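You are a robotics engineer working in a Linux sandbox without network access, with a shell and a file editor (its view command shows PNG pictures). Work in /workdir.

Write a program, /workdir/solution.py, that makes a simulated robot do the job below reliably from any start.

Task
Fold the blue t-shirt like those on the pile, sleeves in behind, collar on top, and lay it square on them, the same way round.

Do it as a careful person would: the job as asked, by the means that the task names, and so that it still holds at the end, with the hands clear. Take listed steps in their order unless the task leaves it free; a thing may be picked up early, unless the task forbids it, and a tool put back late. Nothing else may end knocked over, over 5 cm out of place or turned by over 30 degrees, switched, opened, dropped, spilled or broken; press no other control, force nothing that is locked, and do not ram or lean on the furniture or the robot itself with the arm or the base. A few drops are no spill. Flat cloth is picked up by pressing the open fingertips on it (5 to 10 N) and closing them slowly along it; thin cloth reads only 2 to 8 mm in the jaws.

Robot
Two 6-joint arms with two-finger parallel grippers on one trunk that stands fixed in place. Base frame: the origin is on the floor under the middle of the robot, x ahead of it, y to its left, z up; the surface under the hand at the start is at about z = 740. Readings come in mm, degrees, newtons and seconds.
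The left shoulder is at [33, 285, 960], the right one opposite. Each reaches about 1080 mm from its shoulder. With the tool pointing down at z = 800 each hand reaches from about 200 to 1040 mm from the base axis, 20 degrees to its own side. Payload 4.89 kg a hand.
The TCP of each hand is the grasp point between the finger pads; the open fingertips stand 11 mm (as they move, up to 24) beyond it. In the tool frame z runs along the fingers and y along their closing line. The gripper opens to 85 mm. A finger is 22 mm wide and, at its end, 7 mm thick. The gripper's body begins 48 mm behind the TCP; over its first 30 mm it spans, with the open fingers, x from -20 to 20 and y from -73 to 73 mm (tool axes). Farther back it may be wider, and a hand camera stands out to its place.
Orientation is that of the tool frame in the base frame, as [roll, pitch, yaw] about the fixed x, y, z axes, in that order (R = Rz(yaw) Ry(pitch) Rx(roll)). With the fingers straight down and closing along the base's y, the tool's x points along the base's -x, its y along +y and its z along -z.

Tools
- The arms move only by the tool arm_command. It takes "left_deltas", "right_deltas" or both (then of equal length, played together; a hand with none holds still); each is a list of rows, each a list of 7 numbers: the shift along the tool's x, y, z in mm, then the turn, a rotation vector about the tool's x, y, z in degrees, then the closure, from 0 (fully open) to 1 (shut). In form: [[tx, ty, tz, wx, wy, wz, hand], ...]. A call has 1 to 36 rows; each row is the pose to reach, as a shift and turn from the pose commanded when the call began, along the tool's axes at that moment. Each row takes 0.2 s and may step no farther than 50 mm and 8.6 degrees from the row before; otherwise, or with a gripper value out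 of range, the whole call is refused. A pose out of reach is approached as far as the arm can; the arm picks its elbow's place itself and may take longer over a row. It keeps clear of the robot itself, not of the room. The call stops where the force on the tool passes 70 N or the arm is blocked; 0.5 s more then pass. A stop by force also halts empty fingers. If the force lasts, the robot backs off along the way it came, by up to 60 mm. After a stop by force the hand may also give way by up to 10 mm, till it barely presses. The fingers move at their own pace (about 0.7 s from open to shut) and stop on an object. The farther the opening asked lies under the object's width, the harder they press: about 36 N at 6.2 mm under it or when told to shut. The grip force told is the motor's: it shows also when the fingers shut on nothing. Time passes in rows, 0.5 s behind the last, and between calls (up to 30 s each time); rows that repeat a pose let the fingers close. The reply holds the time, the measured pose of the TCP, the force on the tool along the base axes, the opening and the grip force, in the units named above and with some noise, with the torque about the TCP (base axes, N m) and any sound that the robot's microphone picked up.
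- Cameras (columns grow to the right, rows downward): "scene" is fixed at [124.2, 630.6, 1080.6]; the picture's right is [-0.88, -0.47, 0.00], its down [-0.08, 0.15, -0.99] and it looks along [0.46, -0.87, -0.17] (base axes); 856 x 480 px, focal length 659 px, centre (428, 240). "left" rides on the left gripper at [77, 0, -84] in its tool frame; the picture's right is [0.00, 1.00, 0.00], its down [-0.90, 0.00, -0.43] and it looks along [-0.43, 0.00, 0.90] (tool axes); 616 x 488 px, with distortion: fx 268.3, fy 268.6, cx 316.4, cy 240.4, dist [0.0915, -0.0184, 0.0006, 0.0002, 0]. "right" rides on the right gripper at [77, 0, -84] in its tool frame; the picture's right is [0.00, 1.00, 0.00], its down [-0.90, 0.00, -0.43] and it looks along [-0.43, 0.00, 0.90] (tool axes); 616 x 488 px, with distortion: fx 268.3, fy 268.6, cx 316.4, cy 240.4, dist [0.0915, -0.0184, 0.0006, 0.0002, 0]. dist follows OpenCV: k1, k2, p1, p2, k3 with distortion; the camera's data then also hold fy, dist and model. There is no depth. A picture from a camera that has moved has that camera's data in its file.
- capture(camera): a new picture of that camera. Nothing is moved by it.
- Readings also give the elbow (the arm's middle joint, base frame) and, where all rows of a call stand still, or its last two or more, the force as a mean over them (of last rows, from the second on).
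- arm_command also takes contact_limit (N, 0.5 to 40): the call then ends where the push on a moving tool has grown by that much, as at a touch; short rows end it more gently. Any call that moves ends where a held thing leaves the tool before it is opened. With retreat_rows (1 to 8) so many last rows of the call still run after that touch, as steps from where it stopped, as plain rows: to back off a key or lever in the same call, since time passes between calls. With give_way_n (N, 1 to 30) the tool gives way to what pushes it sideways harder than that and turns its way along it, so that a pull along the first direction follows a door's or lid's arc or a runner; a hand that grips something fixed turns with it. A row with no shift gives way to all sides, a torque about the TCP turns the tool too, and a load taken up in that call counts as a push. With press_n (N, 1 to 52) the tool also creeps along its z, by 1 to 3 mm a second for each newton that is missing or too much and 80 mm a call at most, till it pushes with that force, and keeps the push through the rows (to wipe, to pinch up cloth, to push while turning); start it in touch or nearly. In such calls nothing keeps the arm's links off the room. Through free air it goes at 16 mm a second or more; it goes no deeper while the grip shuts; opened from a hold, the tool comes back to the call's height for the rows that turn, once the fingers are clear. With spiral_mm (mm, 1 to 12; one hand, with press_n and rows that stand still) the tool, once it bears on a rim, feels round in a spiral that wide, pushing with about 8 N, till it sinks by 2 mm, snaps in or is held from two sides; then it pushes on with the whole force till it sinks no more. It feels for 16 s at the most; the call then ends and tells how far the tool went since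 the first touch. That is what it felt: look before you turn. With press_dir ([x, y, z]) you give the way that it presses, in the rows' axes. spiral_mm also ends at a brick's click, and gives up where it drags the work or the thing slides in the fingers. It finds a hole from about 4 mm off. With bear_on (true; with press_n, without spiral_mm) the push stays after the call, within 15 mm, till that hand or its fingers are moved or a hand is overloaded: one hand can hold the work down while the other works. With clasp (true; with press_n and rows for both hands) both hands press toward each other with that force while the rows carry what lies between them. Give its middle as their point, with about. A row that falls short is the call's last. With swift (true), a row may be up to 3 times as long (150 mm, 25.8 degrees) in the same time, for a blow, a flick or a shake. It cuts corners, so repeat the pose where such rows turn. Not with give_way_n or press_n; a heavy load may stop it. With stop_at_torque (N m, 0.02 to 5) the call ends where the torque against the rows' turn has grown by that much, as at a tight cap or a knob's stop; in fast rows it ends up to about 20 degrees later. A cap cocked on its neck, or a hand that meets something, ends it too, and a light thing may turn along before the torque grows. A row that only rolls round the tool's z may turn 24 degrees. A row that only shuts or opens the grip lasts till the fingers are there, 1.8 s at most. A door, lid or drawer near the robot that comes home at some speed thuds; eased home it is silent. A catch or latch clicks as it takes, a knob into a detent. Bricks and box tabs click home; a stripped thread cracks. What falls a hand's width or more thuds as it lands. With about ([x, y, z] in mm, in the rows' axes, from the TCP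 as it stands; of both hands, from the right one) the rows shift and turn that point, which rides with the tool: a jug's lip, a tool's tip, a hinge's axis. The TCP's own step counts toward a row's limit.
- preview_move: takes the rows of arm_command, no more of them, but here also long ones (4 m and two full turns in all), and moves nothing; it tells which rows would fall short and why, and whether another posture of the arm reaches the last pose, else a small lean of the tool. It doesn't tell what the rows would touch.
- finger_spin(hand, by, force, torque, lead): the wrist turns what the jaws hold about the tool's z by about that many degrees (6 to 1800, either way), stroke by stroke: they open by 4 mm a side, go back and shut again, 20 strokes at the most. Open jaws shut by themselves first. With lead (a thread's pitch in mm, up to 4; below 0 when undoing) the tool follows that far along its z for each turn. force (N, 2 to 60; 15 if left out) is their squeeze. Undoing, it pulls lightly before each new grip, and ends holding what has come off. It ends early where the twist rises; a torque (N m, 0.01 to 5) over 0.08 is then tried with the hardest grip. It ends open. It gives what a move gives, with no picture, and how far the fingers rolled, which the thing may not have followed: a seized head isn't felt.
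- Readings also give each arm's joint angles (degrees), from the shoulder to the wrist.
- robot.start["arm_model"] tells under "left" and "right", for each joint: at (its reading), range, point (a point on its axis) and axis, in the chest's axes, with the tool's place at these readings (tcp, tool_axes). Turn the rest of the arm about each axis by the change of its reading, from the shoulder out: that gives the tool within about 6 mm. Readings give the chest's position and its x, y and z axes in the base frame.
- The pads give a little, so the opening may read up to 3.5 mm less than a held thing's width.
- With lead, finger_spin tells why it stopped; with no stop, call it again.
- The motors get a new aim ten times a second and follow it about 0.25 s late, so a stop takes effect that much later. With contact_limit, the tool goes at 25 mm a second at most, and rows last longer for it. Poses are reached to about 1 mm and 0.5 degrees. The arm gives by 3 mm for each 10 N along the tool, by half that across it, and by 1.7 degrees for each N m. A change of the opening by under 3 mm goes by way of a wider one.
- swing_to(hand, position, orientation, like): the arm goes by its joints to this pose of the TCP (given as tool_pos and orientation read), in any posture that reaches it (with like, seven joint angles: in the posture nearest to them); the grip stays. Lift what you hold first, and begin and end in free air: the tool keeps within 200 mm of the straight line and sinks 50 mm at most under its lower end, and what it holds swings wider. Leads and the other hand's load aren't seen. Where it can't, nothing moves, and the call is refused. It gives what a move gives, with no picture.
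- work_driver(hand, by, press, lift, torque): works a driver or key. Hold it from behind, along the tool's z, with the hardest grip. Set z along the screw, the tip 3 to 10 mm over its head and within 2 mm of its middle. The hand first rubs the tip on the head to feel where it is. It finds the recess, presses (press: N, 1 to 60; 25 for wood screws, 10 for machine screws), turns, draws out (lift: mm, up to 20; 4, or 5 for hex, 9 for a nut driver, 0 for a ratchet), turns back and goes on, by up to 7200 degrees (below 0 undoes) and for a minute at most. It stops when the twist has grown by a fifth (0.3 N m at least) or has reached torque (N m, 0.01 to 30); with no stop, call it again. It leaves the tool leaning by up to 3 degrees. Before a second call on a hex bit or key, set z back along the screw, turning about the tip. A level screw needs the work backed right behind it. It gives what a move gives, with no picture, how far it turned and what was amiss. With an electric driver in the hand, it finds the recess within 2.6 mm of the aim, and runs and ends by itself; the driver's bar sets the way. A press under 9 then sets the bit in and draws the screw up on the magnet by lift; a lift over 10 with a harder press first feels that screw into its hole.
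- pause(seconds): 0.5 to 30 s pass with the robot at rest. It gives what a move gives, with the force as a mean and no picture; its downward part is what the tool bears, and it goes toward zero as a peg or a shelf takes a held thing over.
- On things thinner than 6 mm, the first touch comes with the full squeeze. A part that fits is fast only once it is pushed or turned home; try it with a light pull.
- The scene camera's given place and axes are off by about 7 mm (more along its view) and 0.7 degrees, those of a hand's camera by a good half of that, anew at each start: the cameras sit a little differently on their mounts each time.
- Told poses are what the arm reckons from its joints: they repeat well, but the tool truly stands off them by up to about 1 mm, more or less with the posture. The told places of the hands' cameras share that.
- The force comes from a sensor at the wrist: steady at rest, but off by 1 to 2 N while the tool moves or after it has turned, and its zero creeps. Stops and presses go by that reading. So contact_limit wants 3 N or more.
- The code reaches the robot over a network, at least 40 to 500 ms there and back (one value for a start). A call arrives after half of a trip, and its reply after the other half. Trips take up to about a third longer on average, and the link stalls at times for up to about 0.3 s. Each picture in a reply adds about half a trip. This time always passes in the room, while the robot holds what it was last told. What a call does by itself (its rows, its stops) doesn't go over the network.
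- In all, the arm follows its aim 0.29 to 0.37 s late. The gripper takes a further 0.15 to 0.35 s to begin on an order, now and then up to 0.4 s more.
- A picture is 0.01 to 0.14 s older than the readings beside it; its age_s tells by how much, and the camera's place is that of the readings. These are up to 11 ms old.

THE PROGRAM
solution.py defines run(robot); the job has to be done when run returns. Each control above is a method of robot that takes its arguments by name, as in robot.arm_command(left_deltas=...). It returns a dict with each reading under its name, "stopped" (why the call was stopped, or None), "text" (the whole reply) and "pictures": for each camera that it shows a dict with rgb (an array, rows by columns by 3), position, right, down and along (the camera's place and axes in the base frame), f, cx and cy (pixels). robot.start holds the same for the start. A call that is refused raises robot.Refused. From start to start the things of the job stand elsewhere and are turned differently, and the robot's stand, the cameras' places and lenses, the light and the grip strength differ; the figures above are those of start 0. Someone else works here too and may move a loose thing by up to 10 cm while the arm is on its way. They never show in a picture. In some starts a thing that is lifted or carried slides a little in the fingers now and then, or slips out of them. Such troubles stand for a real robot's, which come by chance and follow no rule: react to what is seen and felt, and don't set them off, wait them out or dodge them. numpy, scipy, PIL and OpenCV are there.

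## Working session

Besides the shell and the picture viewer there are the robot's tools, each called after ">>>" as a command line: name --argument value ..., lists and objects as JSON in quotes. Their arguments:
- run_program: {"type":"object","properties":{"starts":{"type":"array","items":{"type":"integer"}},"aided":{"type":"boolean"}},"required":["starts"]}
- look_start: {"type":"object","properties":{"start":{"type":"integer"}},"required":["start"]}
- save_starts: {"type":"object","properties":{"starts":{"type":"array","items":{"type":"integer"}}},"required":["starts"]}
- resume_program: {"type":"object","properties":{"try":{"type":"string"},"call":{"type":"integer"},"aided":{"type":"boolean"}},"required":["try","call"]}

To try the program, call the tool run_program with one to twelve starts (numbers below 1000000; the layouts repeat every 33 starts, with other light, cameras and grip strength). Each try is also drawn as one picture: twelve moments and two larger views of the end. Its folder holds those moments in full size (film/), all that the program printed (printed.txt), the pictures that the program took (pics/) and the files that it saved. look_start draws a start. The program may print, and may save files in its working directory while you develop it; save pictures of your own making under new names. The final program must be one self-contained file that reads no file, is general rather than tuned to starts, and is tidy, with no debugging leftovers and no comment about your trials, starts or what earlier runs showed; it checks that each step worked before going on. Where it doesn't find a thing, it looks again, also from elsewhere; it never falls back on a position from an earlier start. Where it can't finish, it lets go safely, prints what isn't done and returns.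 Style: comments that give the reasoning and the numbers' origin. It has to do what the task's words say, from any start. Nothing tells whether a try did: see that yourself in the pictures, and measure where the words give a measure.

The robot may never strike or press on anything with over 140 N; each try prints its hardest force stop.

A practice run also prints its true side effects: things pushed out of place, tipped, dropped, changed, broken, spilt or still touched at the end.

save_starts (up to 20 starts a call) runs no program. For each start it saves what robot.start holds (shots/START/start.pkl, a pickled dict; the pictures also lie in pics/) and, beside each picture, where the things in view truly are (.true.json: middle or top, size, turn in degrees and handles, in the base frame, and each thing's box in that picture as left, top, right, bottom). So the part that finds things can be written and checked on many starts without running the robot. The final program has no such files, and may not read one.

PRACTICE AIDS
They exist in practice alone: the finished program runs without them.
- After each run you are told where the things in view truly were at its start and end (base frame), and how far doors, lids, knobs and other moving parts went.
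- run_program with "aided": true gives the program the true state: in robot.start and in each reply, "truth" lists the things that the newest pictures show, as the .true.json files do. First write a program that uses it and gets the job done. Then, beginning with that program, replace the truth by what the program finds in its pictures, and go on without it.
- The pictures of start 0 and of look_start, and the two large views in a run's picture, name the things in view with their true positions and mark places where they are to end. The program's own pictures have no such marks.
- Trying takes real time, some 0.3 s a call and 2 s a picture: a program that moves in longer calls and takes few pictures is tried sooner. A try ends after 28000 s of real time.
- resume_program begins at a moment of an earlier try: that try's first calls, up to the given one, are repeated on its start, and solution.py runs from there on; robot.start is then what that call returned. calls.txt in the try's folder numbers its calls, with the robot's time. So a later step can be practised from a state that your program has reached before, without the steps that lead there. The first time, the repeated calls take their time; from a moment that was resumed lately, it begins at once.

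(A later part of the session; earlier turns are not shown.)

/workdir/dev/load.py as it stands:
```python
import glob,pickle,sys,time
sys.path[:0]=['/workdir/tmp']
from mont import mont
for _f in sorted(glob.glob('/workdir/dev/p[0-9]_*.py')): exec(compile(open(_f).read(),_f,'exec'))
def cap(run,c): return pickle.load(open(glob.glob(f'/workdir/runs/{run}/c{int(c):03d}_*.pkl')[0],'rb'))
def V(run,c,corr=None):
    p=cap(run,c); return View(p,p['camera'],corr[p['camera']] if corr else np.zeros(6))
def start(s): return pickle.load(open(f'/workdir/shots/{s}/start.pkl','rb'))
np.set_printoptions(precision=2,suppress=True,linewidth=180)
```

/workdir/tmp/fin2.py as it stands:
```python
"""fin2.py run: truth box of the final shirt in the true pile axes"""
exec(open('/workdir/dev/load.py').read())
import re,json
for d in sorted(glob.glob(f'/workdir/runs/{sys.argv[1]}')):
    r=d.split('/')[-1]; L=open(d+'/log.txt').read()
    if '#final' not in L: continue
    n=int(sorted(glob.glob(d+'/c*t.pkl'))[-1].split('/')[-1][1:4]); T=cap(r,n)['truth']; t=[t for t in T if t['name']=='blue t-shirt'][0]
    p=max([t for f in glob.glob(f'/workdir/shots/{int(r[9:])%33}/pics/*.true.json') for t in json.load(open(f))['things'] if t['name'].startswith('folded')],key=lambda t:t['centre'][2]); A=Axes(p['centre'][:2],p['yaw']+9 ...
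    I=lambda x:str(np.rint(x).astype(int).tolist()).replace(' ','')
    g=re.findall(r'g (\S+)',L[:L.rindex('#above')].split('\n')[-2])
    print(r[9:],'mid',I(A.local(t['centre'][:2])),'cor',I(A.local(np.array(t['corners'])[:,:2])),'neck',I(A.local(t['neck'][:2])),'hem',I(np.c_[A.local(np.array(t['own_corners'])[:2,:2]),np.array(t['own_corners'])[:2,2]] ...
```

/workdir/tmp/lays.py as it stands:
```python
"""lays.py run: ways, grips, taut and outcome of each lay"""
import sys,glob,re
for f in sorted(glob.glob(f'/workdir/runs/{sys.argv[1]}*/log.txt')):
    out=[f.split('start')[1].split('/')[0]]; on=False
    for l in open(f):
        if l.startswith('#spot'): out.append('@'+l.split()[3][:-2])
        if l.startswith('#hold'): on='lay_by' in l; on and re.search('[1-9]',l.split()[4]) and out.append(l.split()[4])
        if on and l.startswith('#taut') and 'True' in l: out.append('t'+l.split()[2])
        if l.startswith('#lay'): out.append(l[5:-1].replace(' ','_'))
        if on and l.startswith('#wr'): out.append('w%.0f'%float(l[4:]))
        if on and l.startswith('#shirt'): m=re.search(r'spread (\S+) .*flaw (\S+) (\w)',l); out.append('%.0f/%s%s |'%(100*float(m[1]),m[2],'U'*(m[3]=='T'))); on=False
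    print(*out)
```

>>> run_program --starts '[297,298,299,301,304,307,308,311,312,319,328,329]' --aided true

```text
start 297: the program ran to its end; ended at 339 s after 148 calls; force stops 0; side effects: none; picture: runs/029_start297/film.png
truly, at the start (base frame, mm): blue t-shirt middle [524.0, -29.0, 766.0], its own corners (two of the hem, then the upper outer ends) [[538.0, -41.0, 741.0], [527.0, 25.0, 741.0], [520.0, 66.0, 745.0], [559.0, -121.0, 741.0]], the middle of its top edge [565.0, 79.0, 741.0], 24% lying open; folded blue t-shirt middle [499.0, 308.0, 792.0], turned -93.0 degrees; folded blue t-shirt middle [503.0, 299.0, 771.0], turned -92.0 degrees; folded blue t-shirt middle [508.0, 303.0, 750.0], turned -95.0 degrees
truly, at the end (base frame, mm): blue t-shirt middle [487.0, 306.0, 819.0], its own corners (two of the hem, then the upper outer ends) [[538.0, 337.0, 804.0], [521.0, 244.0, 804.0], [535.0, 351.0, 807.0], [526.0, 266.0, 824.0]], the middle of its top edge [618.0, 292.0, 801.0], 29% lying open; folded blue t-shirt middle [499.0, 308.0, 792.0], turned -93.0 degrees; folded blue t-shirt middle [503.0, 299.0, 771.0], turned -92.0 degrees; folded blue t-shirt middle [508.0, 303.0, 750.0], turned -95.0 degrees

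start 298: the program ran to its end; ended at 275 s after 136 calls; force stops 0; side effects: none; picture: runs/029_start298/film.png
truly, at the start (base frame, mm): blue t-shirt middle [464.0, -84.0, 766.0], its own corners (two of the hem, then the upper outer ends) [[480.0, -95.0, 741.0], [461.0, -31.0, 741.0], [447.0, 9.0, 745.0], [511.0, -171.0, 741.0]], the middle of its top edge [490.0, 28.0, 741.0], 24% lying open; folded blue t-shirt middle [423.0, 244.0, 792.0], turned -101.0 degrees; folded blue t-shirt middle [425.0, 229.0, 771.0], turned -100.0 degrees; folded blue t-shirt middle [431.0, 236.0, 750.0], turned -103.0 degrees; touch-up case middle [685.0, -495.0, 755.0], turned -90.0 degrees
truly, at the end (base frame, mm): blue t-shirt middle [412.0, 249.0, 818.0], its own corners (two of the hem, then the upper outer ends) [[480.0, 266.0, 809.0], [464.0, 194.0, 805.0], [476.0, 277.0, 811.0], [450.0, 190.0, 825.0]], the middle of its top edge [535.0, 235.0, 804.0], 29% lying open; folded blue t-shirt middle [423.0, 244.0, 792.0], turned -101.0 degrees; folded blue t-shirt middle [425.0, 229.0, 771.0], turned -100.0 degrees; folded blue t-shirt middle [431.0, 236.0, 750.0], turned -103.0 degrees; touch-up case middle [685.0, -495.0, 755.0], turned -90.0 degrees; shoe brush middle [575.0, -645.0, 757.0], turned 2.0 degrees

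start 299: the program ran to its end; ended at 179 s after 62 calls; force stops 0; side effects: none; picture: runs/029_start299/film.png
truly, at the start (base frame, mm): blue t-shirt middle [785.0, -289.0, 766.0], its own corners (two of the hem, then the upper outer ends) [[801.0, -279.0, 741.0], [735.0, -269.0, 741.0], [693.0, -264.0, 745.0], [884.0, -284.0, 741.0]], the middle of its top edge [696.0, -217.0, 741.0], 24% lying open; folded blue t-shirt middle [607.0, -45.0, 792.0], turned -50.0 degrees; folded blue t-shirt middle [616.0, -51.0, 771.0], turned -49.0 degrees; folded blue t-shirt middle [618.0, -44.0, 750.0], turned -52.0 degrees
truly, at the end (base frame, mm): blue t-shirt middle [900.0, 165.0, 745.0], its own corners (two of the hem, then the upper outer ends) [[657.0, 110.0, 749.0], [781.0, 391.0, 745.0], [1112.0, 309.0, 755.0], [829.0, -68.0, 751.0]], the middle of its top edge [1051.0, 69.0, 742.0], 89% lying open; folded blue t-shirt middle [607.0, -45.0, 792.0], turned -50.0 degrees; folded blue t-shirt middle [616.0, -51.0, 771.0], turned -49.0 degrees; folded blue t-shirt middle [618.0, -44.0, 750.0], turned -52.0 degrees
Setback: row 1 steps farther than a row can; nothing moved.

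start 301: the program ran to its end; ended at 286 s after 136 calls; force stops 0; side effects: none; picture: runs/029_start301/film.png
truly, at the start (base frame, mm): blue t-shirt middle [478.0, -126.0, 766.0], its own corners (two of the hem, then the upper outer ends) [[496.0, -131.0, 741.0], [456.0, -77.0, 741.0], [430.0, -44.0, 745.0], [552.0, -192.0, 741.0]], the middle of its top edge [465.0, -12.0, 741.0], 24% lying open; folded blue t-shirt middle [462.0, 179.0, 792.0], turned -95.0 degrees; folded blue t-shirt middle [465.0, 169.0, 771.0], turned -94.0 degrees; folded blue t-shirt middle [471.0, 173.0, 750.0], turned -96.0 degrees; touch-up case middle [735.0, -545.0, 755.0], turned -90.0 degrees; shoe brush middle [625.0, -695.0, 757.0], turned 2.0 degrees
truly, at the end (base frame, mm): blue t-shirt middle [443.0, 180.0, 817.0], its own corners (two of the hem, then the upper outer ends) [[505.0, 206.0, 806.0], [502.0, 137.0, 806.0], [479.0, 223.0, 823.0], [491.0, 146.0, 818.0]], the middle of its top edge [577.0, 164.0, 804.0], 29% lying open; folded blue t-shirt middle [462.0, 179.0, 792.0], turned -95.0 degrees; folded blue t-shirt middle [465.0, 169.0, 771.0], turned -94.0 degrees; folded blue t-shirt middle [471.0, 173.0, 750.0], turned -96.0 degrees; touch-up case middle [735.0, -545.0, 755.0], turned -90.0 degrees; shoe brush middle [625.0, -695.0, 757.0], turned 2.0 degrees; cream jar middle [735.0, -702.0, 758.0], turned -90.0 degrees

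start 304: the program ran to its end; ended at 405 s after 167 calls; force stops 0; side effects: none; picture: runs/029_start304/film.png
truly, at the start (base frame, mm): blue t-shirt middle [666.0, -31.0, 766.0], its own corners (two of the hem, then the upper outer ends) [[682.0, -20.0, 741.0], [616.0, -13.0, 741.0], [574.0, -9.0, 745.0], [765.0, -22.0, 741.0]], the middle of its top edge [574.0, 38.0, 741.0], 24% lying open; folded blue t-shirt middle [508.0, 252.0, 792.0], turned -38.0 degrees; folded blue t-shirt middle [513.0, 255.0, 771.0], turned -37.0 degrees; folded blue t-shirt middle [513.0, 263.0, 750.0], turned -40.0 degrees
truly, at the end (base frame, mm): blue t-shirt middle [732.0, -19.0, 744.0], its own corners (two of the hem, then the upper outer ends) [[710.0, 240.0, 742.0], [963.0, 63.0, 750.0], [910.0, -195.0, 754.0], [463.0, -6.0, 746.0]], the middle of its top edge [650.0, -182.0, 742.0], 93% lying open; folded blue t-shirt middle [508.0, 252.0, 792.0], turned -38.0 degrees; folded blue t-shirt middle [513.0, 255.0, 771.0], turned -37.0 degrees; folded blue t-shirt middle [513.0, 263.0, 750.0], turned -40.0 degrees
Setback: the shirt will not lie flat.

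start 307: the program ran to its end; ended at 446 s after 167 calls; force stops 0; side effects: none; picture: runs/029_start307/film.png
truly, at the start (base frame, mm): blue t-shirt middle [780.0, -110.0, 766.0], its own corners (two of the hem, then the upper outer ends) [[798.0, -106.0, 741.0], [739.0, -76.0, 741.0], [701.0, -58.0, 745.0], [875.0, -136.0, 741.0]], the middle of its top edge [717.0, -14.0, 741.0], 23% lying open; folded blue t-shirt middle [575.0, 135.0, 792.0], turned -61.0 degrees; folded blue t-shirt middle [583.0, 128.0, 771.0], turned -60.0 degrees; folded blue t-shirt middle [583.0, 137.0, 750.0], turned -63.0 degrees
truly, at the end (base frame, mm): blue t-shirt middle [880.0, -33.0, 744.0], its own corners (two of the hem, then the upper outer ends) [[757.0, 198.0, 744.0], [1053.0, 150.0, 747.0], [1092.0, -192.0, 754.0], [622.0, -69.0, 743.0]], the middle of its top edge [837.0, -219.0, 742.0], 94% lying open; folded blue t-shirt middle [575.0, 135.0, 792.0], turned -62.0 degrees; folded blue t-shirt middle [583.0, 128.0, 771.0], turned -60.0 degrees; folded blue t-shirt middle [583.0, 137.0, 750.0], turned -63.0 degrees
Setback: the shirt will not lie flat.

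start 308: the program ran to its end; ended at 336 s after 153 calls; force stops 0; side effects: none; picture: runs/029_start308/film.png
truly, at the start (base frame, mm): blue t-shirt middle [367.0, -36.0, 766.0], its own corners (two of the hem, then the upper outer ends) [[386.0, -37.0, 741.0], [338.0, 8.0, 741.0], [306.0, 36.0, 745.0], [452.0, -88.0, 741.0]], the middle of its top edge [334.0, 73.0, 741.0], 24% lying open; touch-up case middle [635.0, -445.0, 755.0], turned -90.0 degrees; folded blue t-shirt middle [381.0, 264.0, 792.0], turned -83.0 degrees; folded blue t-shirt middle [387.0, 263.0, 771.0], turned -82.0 degrees; folded blue t-shirt middle [392.0, 268.0, 750.0], turned -85.0 degrees
truly, at the end (base frame, mm): blue t-shirt middle [364.0, 265.0, 816.0], its own corners (two of the hem, then the upper outer ends) [[417.0, 316.0, 807.0], [447.0, 238.0, 807.0], [405.0, 323.0, 819.0], [394.0, 240.0, 816.0]], the middle of its top edge [491.0, 296.0, 804.0], 29% lying open; touch-up case middle [635.0, -445.0, 755.0], turned -90.0 degrees; folded blue t-shirt middle [381.0, 264.0, 792.0], turned -83.0 degrees; folded blue t-shirt middle [387.0, 263.0, 771.0], turned -82.0 degrees; folded blue t-shirt middle [392.0, 268.0, 750.0], turned -85.0 degrees

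start 311: the program ran to its end; ended at 284 s after 133 calls; force stops 0; side effects: none; picture: runs/029_start311/film.png
truly, at the start (base frame, mm): blue t-shirt middle [394.0, -306.0, 766.0], its own corners (two of the hem, then the upper outer ends) [[411.0, -313.0, 741.0], [379.0, -255.0, 741.0], [359.0, -218.0, 745.0], [457.0, -382.0, 741.0]], the middle of its top edge [397.0, -191.0, 741.0], 24% lying open; folded blue t-shirt middle [411.0, 0.0, 792.0], turned -97.0 degrees; folded blue t-shirt middle [413.0, -13.0, 771.0], turned -96.0 degrees; folded blue t-shirt middle [419.0, -9.0, 750.0], turned -99.0 degrees; touch-up case middle [635.0, -745.0, 755.0], turned -90.0 degrees; shoe brush middle [525.0, -895.0, 757.0], turned 2.0 degrees; cream jar middle [635.0, -902.0, 758.0], turned -90.0 degrees; sole rubber middle [495.0, -970.0, 756.0], turned -94.0 degrees
truly, at the end (base frame, mm): blue t-shirt middle [407.0, 6.0, 819.0], its own corners (two of the hem, then the upper outer ends) [[494.0, 27.0, 809.0], [454.0, -25.0, 806.0], [462.0, 45.0, 818.0], [452.0, -22.0, 829.0]], the middle of its top edge [529.0, 11.0, 801.0], 27% lying open; folded blue t-shirt middle [411.0, 0.0, 792.0], turned -98.0 degrees; folded blue t-shirt middle [413.0, -13.0, 771.0], turned -96.0 degrees; folded blue t-shirt middle [419.0, -9.0, 750.0], turned -99.0 degrees; touch-up case middle [635.0, -745.0, 755.0], turned -90.0 degrees; shoe brush middle [525.0, -895.0, 757.0], turned 2.0 degrees; cream jar middle [635.0, -902.0, 758.0], turned -90.0 degrees; sole rubber middle [495.0, -970.0, 756.0], turned -94.0 degrees; wax crayon middle [559.0, -977.0, 766.0], turned -90.0 degrees

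start 312: the program ran to its end; ended at 307 s after 134 calls; force stops 0; side effects: none; picture: runs/029_start312/film.png
truly, at the start (base frame, mm): blue t-shirt middle [742.0, 133.0, 766.0], its own corners (two of the hem, then the upper outer ends) [[761.0, 130.0, 741.0], [717.0, 179.0, 741.0], [688.0, 210.0, 745.0], [821.0, 73.0, 741.0]], the middle of its top edge [719.0, 245.0, 741.0], 24% lying open; folded blue t-shirt middle [752.0, 432.0, 792.0], turned -103.0 degrees; folded blue t-shirt middle [754.0, 419.0, 771.0], turned -102.0 degrees; folded blue t-shirt middle [760.0, 425.0, 750.0], turned -105.0 degrees
truly, at the end (base frame, mm): blue t-shirt middle [740.0, 440.0, 819.0], its own corners (two of the hem, then the upper outer ends) [[855.0, 493.0, 824.0], [796.0, 376.0, 810.0], [786.0, 488.0, 816.0], [765.0, 391.0, 830.0]], the middle of its top edge [860.0, 412.0, 804.0], 27% lying open; folded blue t-shirt middle [752.0, 432.0, 792.0], turned -103.0 degrees; folded blue t-shirt middle [754.0, 419.0, 771.0], turned -102.0 degrees; folded blue t-shirt middle [760.0, 425.0, 750.0], turned -105.0 degrees

start 319: the program ran to its end; ended at 133 s after 49 calls; force stops 0; side effects: none; picture: runs/029_start319/film.png
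truly, at the start (base frame, mm): blue t-shirt middle [629.0, 281.0, 766.0], its own corners (two of the hem, then the upper outer ends) [[647.0, 285.0, 741.0], [590.0, 318.0, 741.0], [553.0, 339.0, 745.0], [722.0, 249.0, 741.0]], the middle of its top edge [572.0, 381.0, 741.0], 24% lying open; folded blue t-shirt middle [479.0, 528.0, 792.0], turned -56.0 degrees; folded blue t-shirt middle [491.0, 519.0, 771.0], turned -54.0 degrees
truly, at the end (base frame, mm): blue t-shirt middle [664.0, 145.0, 761.0], its own corners (two of the hem, then the upper outer ends) [[872.0, 90.0, 745.0], [835.0, 85.0, 783.0], [601.0, 161.0, 799.0], [572.0, 143.0, 741.0]], the middle of its top edge [534.0, 136.0, 742.0], 27% lying open; folded blue t-shirt middle [479.0, 528.0, 792.0], turned -56.0 degrees; folded blue t-shirt middle [491.0, 519.0, 771.0], turned -54.0 degrees; folded blue t-shirt middle [491.0, 528.0, 750.0], turned -57.0 degrees
Setback: a move fell short (out of reach).

start 328: the program ran to its end; ended at 383 s after 143 calls; force stops 0; side effects: none; picture: runs/029_start328/film.png
truly, at the start (base frame, mm): blue t-shirt middle [756.0, -18.0, 766.0], its own corners (two of the hem, then the upper outer ends) [[774.0, -25.0, 741.0], [741.0, 33.0, 741.0], [719.0, 69.0, 745.0], [820.0, -93.0, 741.0]], the middle of its top edge [758.0, 97.0, 741.0], 24% lying open; folded blue t-shirt middle [851.0, 276.0, 792.0], turned -97.0 degrees; folded blue t-shirt middle [854.0, 264.0, 771.0], turned -96.0 degrees; folded blue t-shirt middle [860.0, 267.0, 750.0], turned -99.0 degrees
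truly, at the end (base frame, mm): blue t-shirt middle [900.0, -108.0, 744.0], its own corners (two of the hem, then the upper outer ends) [[764.0, 120.0, 745.0], [1032.0, 97.0, 754.0], [1118.0, -229.0, 760.0], [650.0, -188.0, 742.0]], the middle of its top edge [885.0, -300.0, 742.0], 95% lying open; folded blue t-shirt middle [851.0, 276.0, 792.0], turned -97.0 degrees; folded blue t-shirt middle [854.0, 264.0, 771.0], turned -96.0 degrees; folded blue t-shirt middle [860.0, 267.0, 750.0], turned -99.0 degrees
Setback: the shirt will not lie flat.

start 329: the program ran to its end; ended at 373 s after 160 calls; force stops 0; side effects: none; picture: runs/029_start329/film.png
truly, at the start (base frame, mm): blue t-shirt middle [621.0, -78.0, 766.0], its own corners (two of the hem, then the upper outer ends) [[639.0, -82.0, 741.0], [599.0, -29.0, 741.0], [573.0, 4.0, 745.0], [695.0, -143.0, 741.0]], the middle of its top edge [607.0, 36.0, 741.0], 24% lying open; folded blue t-shirt middle [618.0, 242.0, 792.0], turned -99.0 degrees; folded blue t-shirt middle [620.0, 228.0, 771.0], turned -98.0 degrees; folded blue t-shirt middle [626.0, 233.0, 750.0], turned -101.0 degrees; touch-up case middle [835.0, -495.0, 755.0], turned -90.0 degrees; shoe brush middle [725.0, -645.0, 757.0], turned 2.0 degrees
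truly, at the end (base frame, mm): blue t-shirt middle [603.0, 247.0, 817.0], its own corners (two of the hem, then the upper outer ends) [[657.0, 288.0, 815.0], [674.0, 178.0, 815.0], [654.0, 286.0, 818.0], [633.0, 193.0, 831.0]], the middle of its top edge [725.0, 227.0, 804.0], 29% lying open; folded blue t-shirt middle [618.0, 242.0, 792.0], turned -99.0 degrees; folded blue t-shirt middle [620.0, 228.0, 771.0], turned -98.0 degrees; folded blue t-shirt middle [626.0, 233.0, 750.0], turned -101.0 degrees; touch-up case middle [835.0, -495.0, 755.0], turned -90.0 degrees; shoe brush middle [725.0, -645.0, 757.0], turned 2.0 degrees
```

```bash
cd /workdir/tmp; python3 lays.py 029; python3 fin2.py '029*'; grep -h -E "^#(final|corners|! faults|V)" ../runs/029_start{297,298,301,308,311,312,329}/log.txt | cut -c1-200
```

```text
297 @260 t276 B_16_85 w30 70/92 | t301 A_24_85 w31 74/89 | B_8_50 w11 98/23 |
298 @250 B_24_50 w29 92/57 | A_8_50 w9 100/17 |
299 @330 t331 B_24_50 w40 82/76 | l24,r36
301 @240 t248 B_24_85 w20 82/72 | A_8_85 w9 100/10 |
304 @240 r24,l0 t256 B_24_50 w33 72/87 | A_8_50 w27 86/41 | r-12,l12 B_8_50 w17 90/31 | r12,l0 t348 A_24_50 w22 92/50 | r-60,l12 B_8_50 w14 94/38 | r0,l12 B_8_50 w16 94/36 | r12,l0 A_16_50 w15 95/33 |
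307 @260 r36,l60 B_8_50 w19 92/28 | A_8_50 w55 92/53U | B_24_50 w10 96/36 | r-60,l24 B_16_50 w17 89/58 | A_16_50 w49 87/42U | B_16_50 w13 98/21 | r-60,l36 t347 B_24_50 w15 96/29 |
308 @250 B_16_50 w30 91/58 | A_24_85 w25 91/43 | B_8_50 w10 102/19 |
311 @250 t271 B_24_85 w46 76/70 | A_24_85 w12 99/22 |
312 @260 r-72,l0 t336 B_16_50 w11 98/21 |
319 @90
328 @267 r12,l0 t316 B_24_50 w32 74/85 | A_8_50 w44 90/44U | B_24_50 w23 92/40 | A_16_50 w44 93/41U | B_16_50 w24 92/46 | r0,l12 A_16_50 w44 92/47U | B_8_50 w21 97/27 |
329 @260 B_24_50 w21 90/55 | r0,l36 A_16_85 w16 94/42 | B_24_85 w18 94/38 | B_8_50 w11 98/26 |
297 mid [-3,12] cor [[-89,96],[-88,-115],[90,-103],[84,96]] neck [-10,-120] hem [[31,-37,804],[-63,-25,804]] 851 5.1 7.6 [-2,4] ang -2.7 [177,220] h 100 1752 [-4,12]
298 mid [3,12] cor [[-79,99],[-86,-104],[95,-92],[87,101]] neck [13,-112] hem [[32,-52,809],[-41,-50,805]] 841 6.8 6.8 [4,1] ang 1.8 [186,222] h 94 1975 [2,18]
301 mid [-1,19] cor [[-87,96],[-84,-115],[79,-102],[83,111]] neck [-5,-116] hem [[31,-40,806],[-38,-44,806]] 848 7.6 8.2 [2,1] ang 1.2 [177,223] h 97 1838 [-6,20]
308 mid [3,17] cor [[84,110],[-83,101],[-69,-118],[96,-96]] neck [18,-113] hem [[47,-42,807],[-34,-62,807]] 850 6.8 6.8 [4,5] ang 3.7 [184,233] h 91 1934 [4,25]
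311 mid [5,5] cor [[-84,89],[-67,-120],[107,-96],[78,96]] neck [25,-116] hem [[37,-79,809],[-20,-46,806]] 846 6.9 6.9 [9,-3] ang 3.1 [176,217] h 91 1784 [9,15]
312 mid [5,13] cor [[-88,94],[-84,-99],[97,-91],[83,99]] neck [5,-110] hem [[83,-87,824],[-45,-55,810]] 851 7.8 6.8 [8,2] ang 0.8 [179,213] h 94 1409 [21,23]
329 mid [3,16] cor [[-93,90],[-86,-104],[80,-95],[89,112]] neck [2,-108] hem [[52,-31,815],[-54,-65,815]] 849 6.8 7.1 [5,4] ang 3.4 [192,226] h 91 1802 [-3,16]
#V 16
#! faults []
#final [-2, 4] ang -2.7 [177, 220] h 100 full 0.91 print 1752 [-4, 12] {'top_z': 851.0}
#corners [[33, -38], [-61, -26], [47, -35], [-39, -30]] [-8, -121]
#V 26
#! faults []
#final [4, 1] ang 1.8 [186, 222] h 94 full 0.92 print 1975 [2, 18] {'top_z': 841.0}
#corners [[33, -54], [-40, -52], [43, -48], [-47, -39]] [13, -114]
#V 16
#! faults []
#final [2, 1] ang 1.2 [177, 223] h 97 full 0.93 print 1838 [-6, 20] {'top_z': 848.0}
#corners [[31, -43], [-38, -45], [46, -16], [-30, -34]] [-5, -118]
#V 26
#! faults []
#final [4, 5] ang 3.7 [184, 233] h 91 full 0.92 print 1934 [4, 25] {'top_z': 850.0}
#corners [[47, -44], [-35, -64], [55, -33], [-26, -12]] [17, -115]
#V 16
#! faults ['cloth sticks out by over 15 mm']
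#final [9, -3] ang 3.1 [176, 217] h 91 full 0.93 print 1784 [9, 15] {'top_z': 846.0}
#corners [[38, -81], [-18, -48], [52, -47], [-15, -45]] [27, -118]
#V 26
#! faults ['it does not lie face up, the same way round', 'cloth sticks out by over 15 mm']
#final [8, 2] ang 0.8 [179, 213] h 94 full 0.86 print 1409 [21, 23] {'top_z': 851.0}
#corners [[84, -89], [-43, -56], [65, -22], [-35, -23]] [6, -111]
#V 16
#! faults []
#final [5, 4] ang 3.4 [192, 226] h 91 full 0.90 print 1802 [-3, 16] {'top_z': 849.0}
#corners [[53, -35], [-53, -69], [51, -32], [-45, -26]] [3, -112]
```

```bash
cd /workdir/tmp; rm -f a.png; python3 seq.py a.png 270 6 -4,-2,-1,f,f1,s 029_start297 029_start298 029_start301 029_start308 029_start311 029_start312 029_start329; python3 fin2.py '026*' | cut -c1-200; python3 fin2.py '028*' | cut -c1-200
```

```text
198 mid [-3,19] cor [[93,105],[-100,112],[-95,-104],[96,-92]] neck [-6,-114] hem [[67,-53,804],[-67,-36,810]] 840 6.5 6.0 [-4,4] ang 1.9 [201,233] h 88 2015 [-5,25]
199 mid [-6,20] cor [[-85,103],[-108,-85],[96,-87],[93,117]] neck [-16,-109] hem [[30,-30,810],[-81,-42,804]] 839 6.7 3.7 [-12,11] ang -0.9 [214,229] h 94 2089 [-3,29]
201 mid [-3,18] cor [[-86,111],[-104,-99],[77,-108],[85,111]] neck [-6,-114] hem [[40,-37,805],[-21,-35,810]] 842 6.6 8.0 [-1,5] ang -0.5 [190,237] h 91 2073 [-4,27]
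202 mid [-1,22] cor [[-92,115],[-107,-99],[87,-105],[82,114]] neck [-9,-113] hem [[56,-36,804],[-89,0,812]] 841 4.8 7.2 [-2,5] ang -1.6 [203,233] h 91 2048 [-9,27]
204 mid [-1,16] cor [[86,118],[-98,102],[-108,-94],[89,-110]] neck [-8,-119] hem [[82,-32,810],[-82,-38,809]] 839 6.7 6.4 [-4,6] ang -1.2 [203,236] h 94 2157 [-7,19]
205 mid [2,15] cor [[90,116],[-88,104],[-87,-110],[89,-104]] neck [-1,-115] hem [[57,-38,814],[-47,-62,804]] 839 7.3 7.3 [3,4] ang 0.8 [190,225] h 94 2002 [-3,26]
206 mid [-6,10] cor [[-88,109],[-105,-107],[81,-115],[84,105]] neck [-16,-118] hem [[24,-60,809],[-47,-55,812]] 834 6.9 6.0 [-3,2] ang -2.5 [193,222] h 88 1975 [-1,19]
207 mid [2,12] cor [[-90,109],[-83,-98],[104,-87],[84,108]] neck [-4,-98] hem [[70,-81,807],[-40,-57,813]] 842 4.0 6.8 [5,6] ang 0.2 [192,208] h 94 1808 [-3,33]
212 mid [2,18] cor [[-88,108],[-100,-107],[91,-96],[95,108]] neck [-5,-117] hem [[69,-44,807],[-43,-35,814]] 842 7.2 6.8 [5,3] ang 2.3 [196,235] h 94 1616 [2,35]
216 mid [2,18] cor [[97,106],[-96,109],[-90,-98],[95,-92]] neck [-2,-108] hem [[83,-65,806],[-47,-58,817]] 839 7.6 7.3 [1,6] ang 2.1 [199,221] h 91 1822 [-3,31]
226 mid [-4,18] cor [[-92,110],[-102,-87],[91,-99],[83,110]] neck [-8,-108] hem [[39,-63,807],[-31,-36,815]] 840 7.1 6.5 [-2,2] ang -1.9 [191,230] h 94 1777 [-4,29]
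264 mid [-5,4] cor [[86,95],[-101,81],[-82,-122],[46,-110]] neck [-17,-53] hem [[21,-76,840],[-15,-109,816]] 854 2.9 7.5 [-2,-12] ang 3.4 [185,197] h 97 893 [-4,26]
276 mid [-2,-4] cor [[93,80],[-102,66],[-78,-100],[67,-107]] neck [-11,-89] hem [[46,-97,824],[-34,-103,833]] 850 6.5 4.0 [3,-22] ang 3.8 [194,223] h 94 929 [-7,26]
277 mid [14,17] cor [[-79,84],[-85,-86],[82,-98],[106,92]] neck [6,-94] hem [[49,-88,809],[-9,-5,805]] 846 6.0 5.2 [14,7] ang -1.7 [191,209] h 94 1493 [24,42]
280 mid [-1,-13] cor [[-99,75],[-79,-125],[71,-131],[97,69]] neck [-5,-107] hem [[38,-112,827],[-32,-119,819]] 841 8.2 7.5 [1,-16] ang 1.1 [188,218] h 91 1539 [-15,26]
281 mid [-2,15] cor [[82,102],[-84,100],[-96,-108],[99,-94]] neck [2,-114] hem [[18,-50,804],[-33,-31,808]] 842 6.7 6.7 [1,-1] ang 1.7 [188,228] h 91 1857 [-8,26]
283 mid [-7,-9] cor [[-109,68],[-66,-133],[98,-87],[77,81]] neck [1,-94] hem [[42,-105,824],[-30,-120,822]] 850 6.3 8.0 [-13,-12] ang 12.2 [169,213] h 94 1038 [-36,30]
284 mid [6,-37] cor [[98,36],[-90,46],[-65,-133],[81,-140]] neck [11,-77] hem [[48,-125,828],[-10,-131,819]] 859 7.1 8.2 [0,-47] ang 87.8 [174,197] h 88 652 [1,-1]
285 mid [1,24] cor [[-79,118],[-89,-84],[91,-87],[86,109]] neck [-3,-102] hem [[25,-52,806],[-30,-42,807]] 841 7.6 7.3 [0,10] ang -0.9 [179,226] h 97 1957 [4,29]
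286 mid [0,14] cor [[-102,103],[-70,-91],[94,-84],[99,102]] neck [-13,-68] hem [[56,-74,811],[-40,-86,830]] 857 7.6 6.4 [3,5] ang -91.2 [200,212] h 91 2032 [4,46]
289 mid [3,17] cor [[-85,105],[-88,-94],[106,-78],[82,105]] neck [6,-90] hem [[43,-69,813],[-23,-54,821]] 839 7.2 6.8 [2,8] ang 1.5 [192,216] h 91 1763 [-2,35]
291 mid [-1,-11] cor [[82,75],[-96,66],[-53,-124],[78,-107]] neck [-5,-72] hem [[18,-87,830],[-7,-114,831]] 858 7.3 7.3 [4,-29] ang 96.0 [182,197] h 94 872 [-8,13]
294 mid [2,20] cor [[-100,110],[-88,-96],[97,-102],[96,106]] neck [0,-114] hem [[90,-54,803],[-89,-21,805]] 841 7.1 7.1 [5,4] ang 1.2 [200,235] h 94 1880 [-1,24]
```

View /workdir/tmp/a.png

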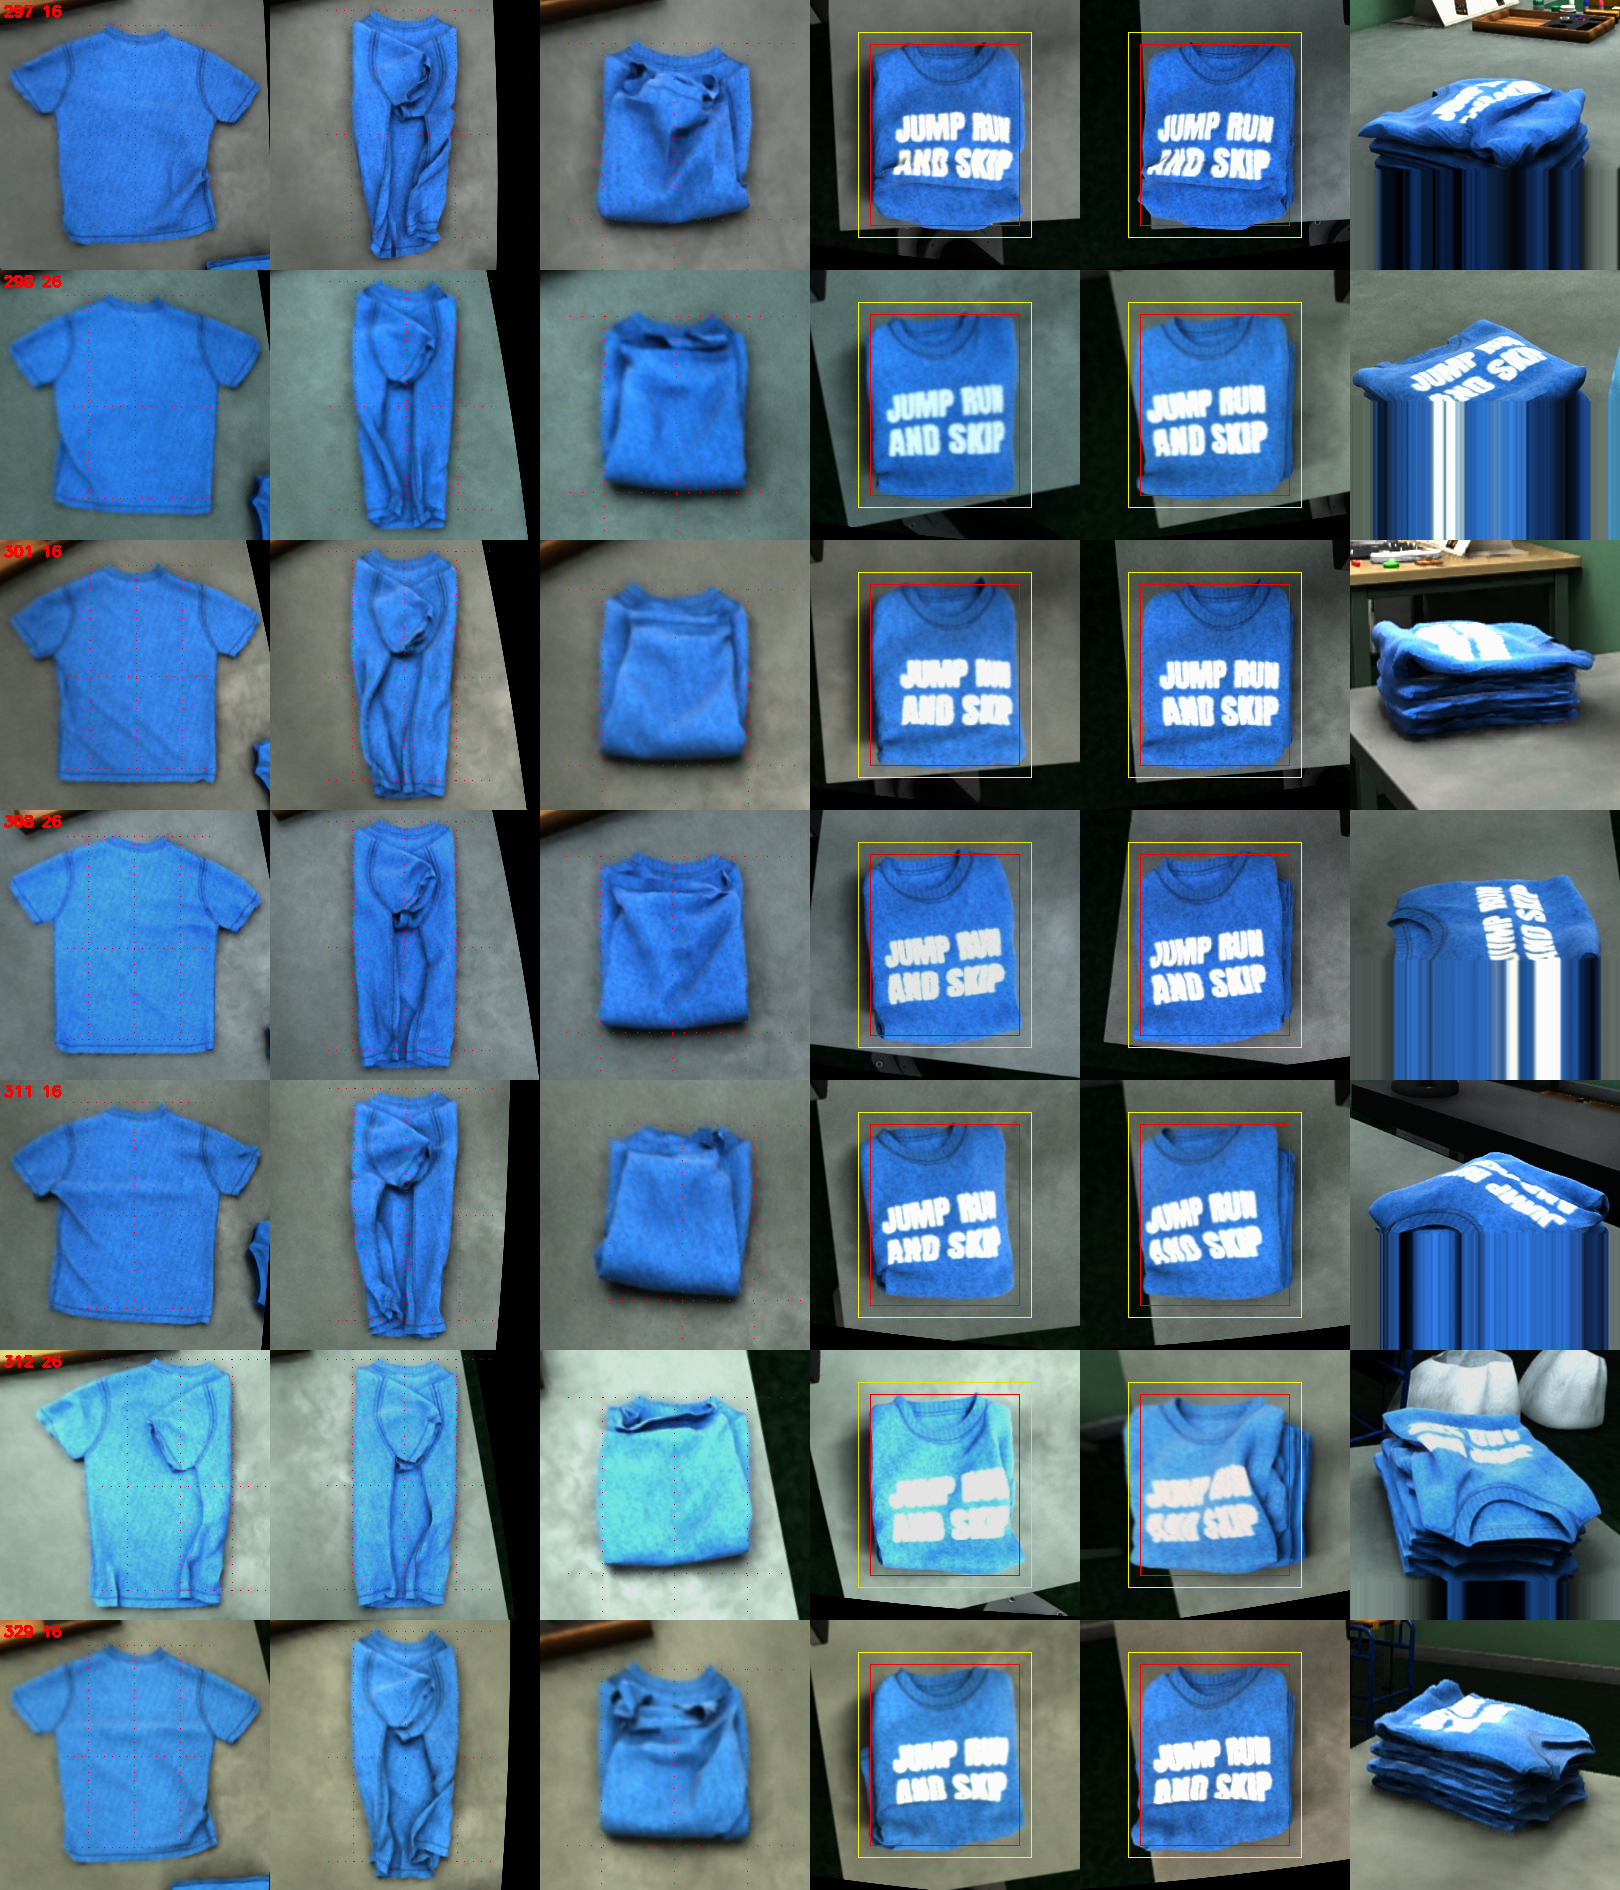

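```bash
cd /workdir/dev; cat e20.py e21.py; ls old old27; ls ../runs/026_start198 | head -30; grep -n "^V = " old*/p6_hold.py; for r in 026_start198 028_start281 029_start297; do ls ../runs/$r/*.py 2>/dev/null; done; cat ../tmp/sum.py ../tmp/seq.py
```

```text
def run(robot):
    r=Spy(robot); key=int(abs(r.start["pictures"]["scene"]["position"][0])*10)
    V.update(bulge=(0,12)[key%2],lays=7,attempts=1); LOG("#V",V["bulge"])
    Dev(r).work()
def run(robot):
    r=Spy(robot); n=layout(r)
    k={12:0,13:1,16:2,19:3,20:0,0:1,27:2,22:3,25:4,30:4,17:4,21:4}.get(n,0)
    V.update([dict(pin=60,tilt=10),dict(pin=60,tilt=16),dict(pin=72,tilt=9),dict(pin=72,tilt=14),dict(end="fold",pin=44,tilt=9,taper=(1,17))][k],lays=6,attempts=1); LOG("#V",V["end"][0],V["pin"],V["tilt"])
    Dev(r).work()
old:
e1.py
e10.py
e11.py
e12.py
e13.py
e14.py
e15.py
e16.py
e17.py
e18.py
e19.py
e2.py
e3.py
e4.py
e5.py
e6.py
e7.py
e8.py
e9.py
ecommon.py
lib0.py
p0_head.py
p1_arm.py
p2_move.py
p3_see.py
p4_scene.py
p5_shirt.py
p6_hold.py
p7_job.py
vis0.py

old27:
p0_head.py
p1_arm.py
p2_move.py
p3_see.py
p4_scene.py
p5_shirt.py
p6_hold.py
p7_job.py
c001_left.pkl
c002_right.pkl
c004_left.pkl
c005_right.pkl
c007_left.pkl
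c008_right.pkl
c011_left.pkl
c012_right.pkl
c015_left.pkl
c016_right.pkl
c019_left.pkl
c020_right.pkl
c022_left.pkl
c023_right.pkl
c036_left.pkl
c037_right.pkl
c050_left.pkl
c051_right.pkl
c053_left.pkl
c054_right.pkl
c067_left.pkl
c068_right.pkl
c070_left.pkl
c071_right.pkl
c073_left.pkl
c074_right.pkl
c076_left.pkl
c077_right.pkl
c088_left.pkl
c089_right.pkl
old27/p6_hold.py:6:V = dict(hem_in=20, scoop=10, taper=(1, 17), bulge=8)
../runs/026_start198/solution.py
../runs/028_start281/solution.py
../runs/029_start297/solution.py
"""sum.py run: one line per start"""
import sys,glob,re
for f in sorted(glob.glob(f'/workdir/runs/{sys.argv[1]}_start*/log.txt')):
    L=[l.strip() for l in open(f)]; out=[f.split('start')[1].split('/')[0]]; n=0
    for l in L:
        if l.startswith('#V'): out.append(l[1:].replace(' ','_'))
        if l.startswith('#shirt'):
            m=re.search(r'spread (\S+) misfit (\S+) flaw (\S+)() (\w).* L (.*) W (.*)',l); n+=1
            if m[2]!='0.0':
                if n>2: out.append(f'{m[1][1:] if m[1][0]=="0" else m[1]}/{m[3]}{"U" if m[5]=="T" else "D"}')
            elif float(m[1])<.62:
                W=eval(m[7]); out.append(('W'+' '.join(f'{-a}:{b}' for a,b in W)) if len(W)>3 else 'L'+m[6].replace(' ',''))
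        if l.startswith('#width'): out.append('g'+l[8:-1].replace(' ','')) if any(o[0]=='W' for o in out) else 0
        if l.startswith('#final'): out.append(l.split("top_z")[-1][2:-3] if 'top_z' in l else l[6:])
        if l.startswith(('#why','#!')): out.append(l[:70])
        if l.startswith('#corners'): out.append(l[8:].replace(' ',''))
    out.append('retries %d'%(sum('press_n' in l for l in L)-2*sum(l.startswith('#width') for l in L)))
    print(*out)
"""seq.py out px cols picks run_startN...: the looks of runs in the shirt's own axes (picks: python slice/indices or f for the final view)"""
exec(open('/workdir/dev/load.py').read())
import json,os
px,cols=int(sys.argv[2]),int(sys.argv[3]); picks=sys.argv[4].split(',')
class Q:
    def __init__(s,A,c,half): t=np.linspace(-half,half,px); s.c,s.half=np.array(c),half; s.xy=A.world(np.stack(np.meshgrid(-t+c[0],t+c[1]),-1))
    def px(s,uv): return np.rint(((np.array(uv)-s.c)*[-1,1]/s.half+1)/2*(px-1)).astype('i4')
ims=[];L=[]
for r in sys.argv[5:]:
    d=f'/workdir/runs/{r}/'; corr=pickle.load(open(d+'corr.pk','rb')); S=sorted(glob.glob(d+'s[0-9]*.pk')); n=int(r.split('start')[1]); tag=''.join(l[2:].strip() for l in open(d+'log.txt') if l.startswith('#V'))
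    for k in picks:
        try:
            if k=='s':
                im=pickle.load(open(sorted(glob.glob(d+'c*scene.pkl'))[-1],'rb')); v=View(im,'scene'); t=max([t for f in glob.glob(f'/workdir/shots/{n%33}/pics/*.true.json') for t in json.load(open(f))['things'] if t['name'].startswith('folded')],key=lambda t:t['centre'][2]); u,w=v.pixels(np.array(t['centre'],float)); h=int(170*659/np.linalg.norm(v.position-t['centre'])); im=cv2.resize(cv2.getRectSubPix(v.rgb,(2*h,2*h),(float(u),float(w))),(px,px))
            elif k[0]=='f':
                t=max([t for f in glob.glob(f'/workdir/shots/{n%33}/pics/*.true.json') for t in json.load(open(f))['things'] if t['name'].startswith('folded')],key=lambda t:t['centre'][2])
                c=int(sorted(glob.glob(d+'c*t.pkl'))[-4+int(k[1:] or 0)].split('/')[-1][1:4]); q=Q(Axes(t['centre'][:2],t['yaw']+90),(0,0),170); im=V(r,c,corr).from_above(q,80)[0].copy()
                for g,col in((0,(255,0,0)),(15,(255,255,0))): cv2.polylines(im,[q.px(np.array([(1,1),(1,-1),(-1,-1),(-1,1)])*[94.5+g,114.5+g])],True,col,1)
            else:
                f=S[int(k)]; s=pickle.load(open(f,'rb')); c=int(f.split('/')[-1][1:4]); A=Axes(s['origin'],s['collar']); l=A.local(s['outline']); q=Q(A,(l.min(0)+l.max(0))/2,max(np.ptp(l,axis=0).max()/2+20,170)); im=V(r,c-1,corr).from_above(q,6)[0].copy()
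                for u in(-92,0,92):
                    for v in range(0,420,15): cv2.circle(im,tuple(q.px((u,v))),0,(255,0,0))
                for v in(0,222,405):
                    for u in range(-150,150,15): cv2.circle(im,tuple(q.px((u,v))),0,(255,0,0))
            g=np.percentile(im[...,2],90); im=(np.clip(im/g,0,1.05)**2*228).astype('u1')
        except IndexError: im=np.zeros((px,px,3),'u1')
        ims.append(im[...,::-1].copy()); L.append(f'{n} {tag}' if k==picks[0] else '')
cv2.imwrite(sys.argv[1],mont(ims,cols,1,L))
```

```bash
cd /workdir/runs; tail -n 14 029_start299/log.txt | cut -c1-330; echo; tail -n 18 029_start319/log.txt | cut -c1-330
```

```text
#wr 39.7
#shirt 52 [1047, 29] 320.8 spread 0.825 misfit 16.2 flaw 76 False L [388, 404, 423] W [[-161, 168], [-247, 222], [-156, 160], [-148, 132], [-112, 106]]
#hold lay_by_side 68.5 ways l24,r36 [('down', [[1097, 270, 747, -15, 35, -9], [761, 351, 747, 42, 27, 24]]), ('laid', [[1082, 256, 754, -14, 35, -9], [760, 335, 754, 43, 26, 25]])]
53 arm_c 17  t=160.4 w=749 |L p 1084 274 850 f 0.1 2.0 0.0 g 44.0 |R p 750 340 848 f 0.9 1.0 1.0 g 44.0
54 pause 0 {'seconds': 0.5} t=161.4 w=749 |L p 1084 274 850 f 0.1 2.3 -0.1 g 44.0 |R p 750 340 849 f 0.8 0.8 0.5 g 44.0
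55 arm_c 5  t=163.2 w=753 |L p 1084 274 767 f 0.1 1.7 0.6 g 44.0 |R p 750 341 767 f 1.1 1.7 1.8 g 44.0
56 arm_c 6 {'press_n': 6.9, 'press_dir': [0.5835412113561176, -0.0028347005124246816, 0.8120785794010577]} t=165.2 w=762 |L p 1078 254 768 f 0.6 4.2 5.5 g 3.7 |R p 750 341 767 f 1.1 1.9 2.7 g 44.0
57 arm_c 6 {'press_n': 7.5, 'press_dir': [0.5891963573533421, 0.00282041103171507, 0.807984961347156]} t=167.1 w=771 |L p 1078 254 769 f 1.2 3.7 5.5 g 3.7 |R p 764 325 768 f -0.8 3.9 7.8 g 1.9
#width [3.7, 1.9]
58 arm_c 18  t=168.6 w=779 |L p 1052 254 859 f 0.7 1.9 -0.2 g 3.7 |R p 784 317 846 f 1.0 1.3 0.4 g 1.9 right hand out of reach, approached as far as the arm can: row 3 (row 3: the arm would meet the other arm; short by 13.0 mm and 0.0 degrees)
#! row 1 steps farther than a row can; nothing moved
59 arm_c 8  t=171.1 w=791 |L p 1082 280 796 f -0.5 1.6 -0.1 g 3.7 |R p 748 337 795 f 2.2 1.3 1.6 g 1.9
60 arm_c 2  t=173.2 w=800 |L p 1082 279 796 f 0.3 1.1 0.0 g 44.8 |R p 748 337 796 f 1.5 1.8 1.5 g 44.0
61 arm_c 23  t=179.3 w=810 |L p 555 30 1047 f -0.6 1.8 -0.8 g 44.8 |R p 469 -411 1041 f 0.7 0.1 0.4 g 44.0

37 capture right {'own_corners': [[931.0, 333.0, 755.0], [821.0, 106.0, 749.0], [599.0, 161.0, 762.0], [719.0, 498.0, 741.0]], 'neck': [504.0, 376.0, 742.0], 'lies_open': 0.78, 'top_z': 777.0}
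#wr 25.1
#shirt 37 [494, 373] 161.1 spread 0.796 misfit 19.8 flaw 73 False L [431, 429, 421] W [[-85, 117], [-186, 163], [-197, 151], [-142, 143], [-130, 152]]
#hold lay_by_side 36.5 ways l0,r0 [('down', [[584, 151, 740, -19, 0, 0], [816, 108, 742, 26, 7, 4]]), ('laid', [[557, 352, 748, -81, 0, 0], [650, 34, 748, -36, 0, 0]])]
38 arm_c 13  t=101.6 w=805 |L p 584 150 856 f -2.3 -4.5 -0.9 g 44.5 |R p 814 108 853 f -6.4 -3.5 2.8 g 44.5
39 pause 0 {'seconds': 0.5} t=102.7 w=806 |L p 584 150 856 f -2.4 -4.8 -0.4 g 44.5 |R p 814 108 853 f -6.3 -3.9 2.8 g 44.5
40 arm_c 5  t=104.5 w=809 |L p 585 151 764 f -2.8 -4.9 1.2 g 44.5 |R p 813 107 766 f -5.8 -3.9 3.6 g 44.5
41 arm_c 6 {'press_n': 6.6, 'press_dir': [-0.0017453283658983086, 1.2246063538223773e-16, 0.9999984769132876]} t=106.4 w=819 |L p 591 171 766 f -3.6 -7.8 6.8 g 3.2 |R p 813 107 766 f -5.8 -3.9 3.0 g 44.5
42 arm_c 6 {'press_n': 9.8, 'press_dir': [0.13917310096006547, 1.214306433183765e-16, 0.9902680687415703]} t=108.4 w=830 |L p 591 171 766 f -3.2 -7.6 7.0 g 3.2 |R p 805 126 767 f -5.1 -6.3 8.9 g 4.0
#width [3.2, 4.0]
43 arm_c 26  t=114.9 w=871 |L p 1027 300 1213 f -3.7 -7.5 0.4 g 3.2 |R p 1001 78 1150 f -11.0 -8.1 1.3 g 3.6
44 arm_c 3  t=115.9 w=875 |L p 1036 300 1223 f -3.0 -7.0 0.6 g 3.2 |R p 1001 78 1149 f -10.7 -8.1 1.9 g 3.6 right hand out of reach, approached as far as the arm can: row 1 (row 1: joint 3 at its end (1 is at the shoulder); short by 14.0 mm and 4.0 degrees)
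45 arm_c 2  t=116.9 w=879 |L p 1049 300 1230 f -4.0 -7.1 0.2 g 3.2 |R p 1002 77 1154 f -10.8 -8.4 2.1 g 3.6 right hand out of reach, approached as far as the arm can: row 1 (row 1: joint 3 at its end (1 is at the shoulder); short by 17.0 mm and 5.0 degrees)
#! a move fell short (out of reach)
46 arm_c 23  t=122.5 w=900 |L p 597 154 1245 f -2.1 -4.8 -1.1 g 3.2 |R p 810 103 1164 f -6.0 -4.0 1.8 g 3.6
47 arm_c 20  t=127.3 w=920 |L p 585 150 805 f -2.6 -4.8 0.3 g 3.2 |R p 808 104 802 f -5.6 -3.5 2.3 g 3.6
48 arm_c 2  t=129.1 w=928 |L p 585 150 805 f -2.5 -4.6 -0.5 g 43.9 |R p 808 104 802 f -5.5 -3.4 2.5 g 43.6
49 arm_c 12  t=132.8 w=939 |L p 449 435 1013 f -1.5 -4.2 0.0 g 43.9 |R p 555 9 1001 f -8.1 -5.2 3.6 g 43.6
```

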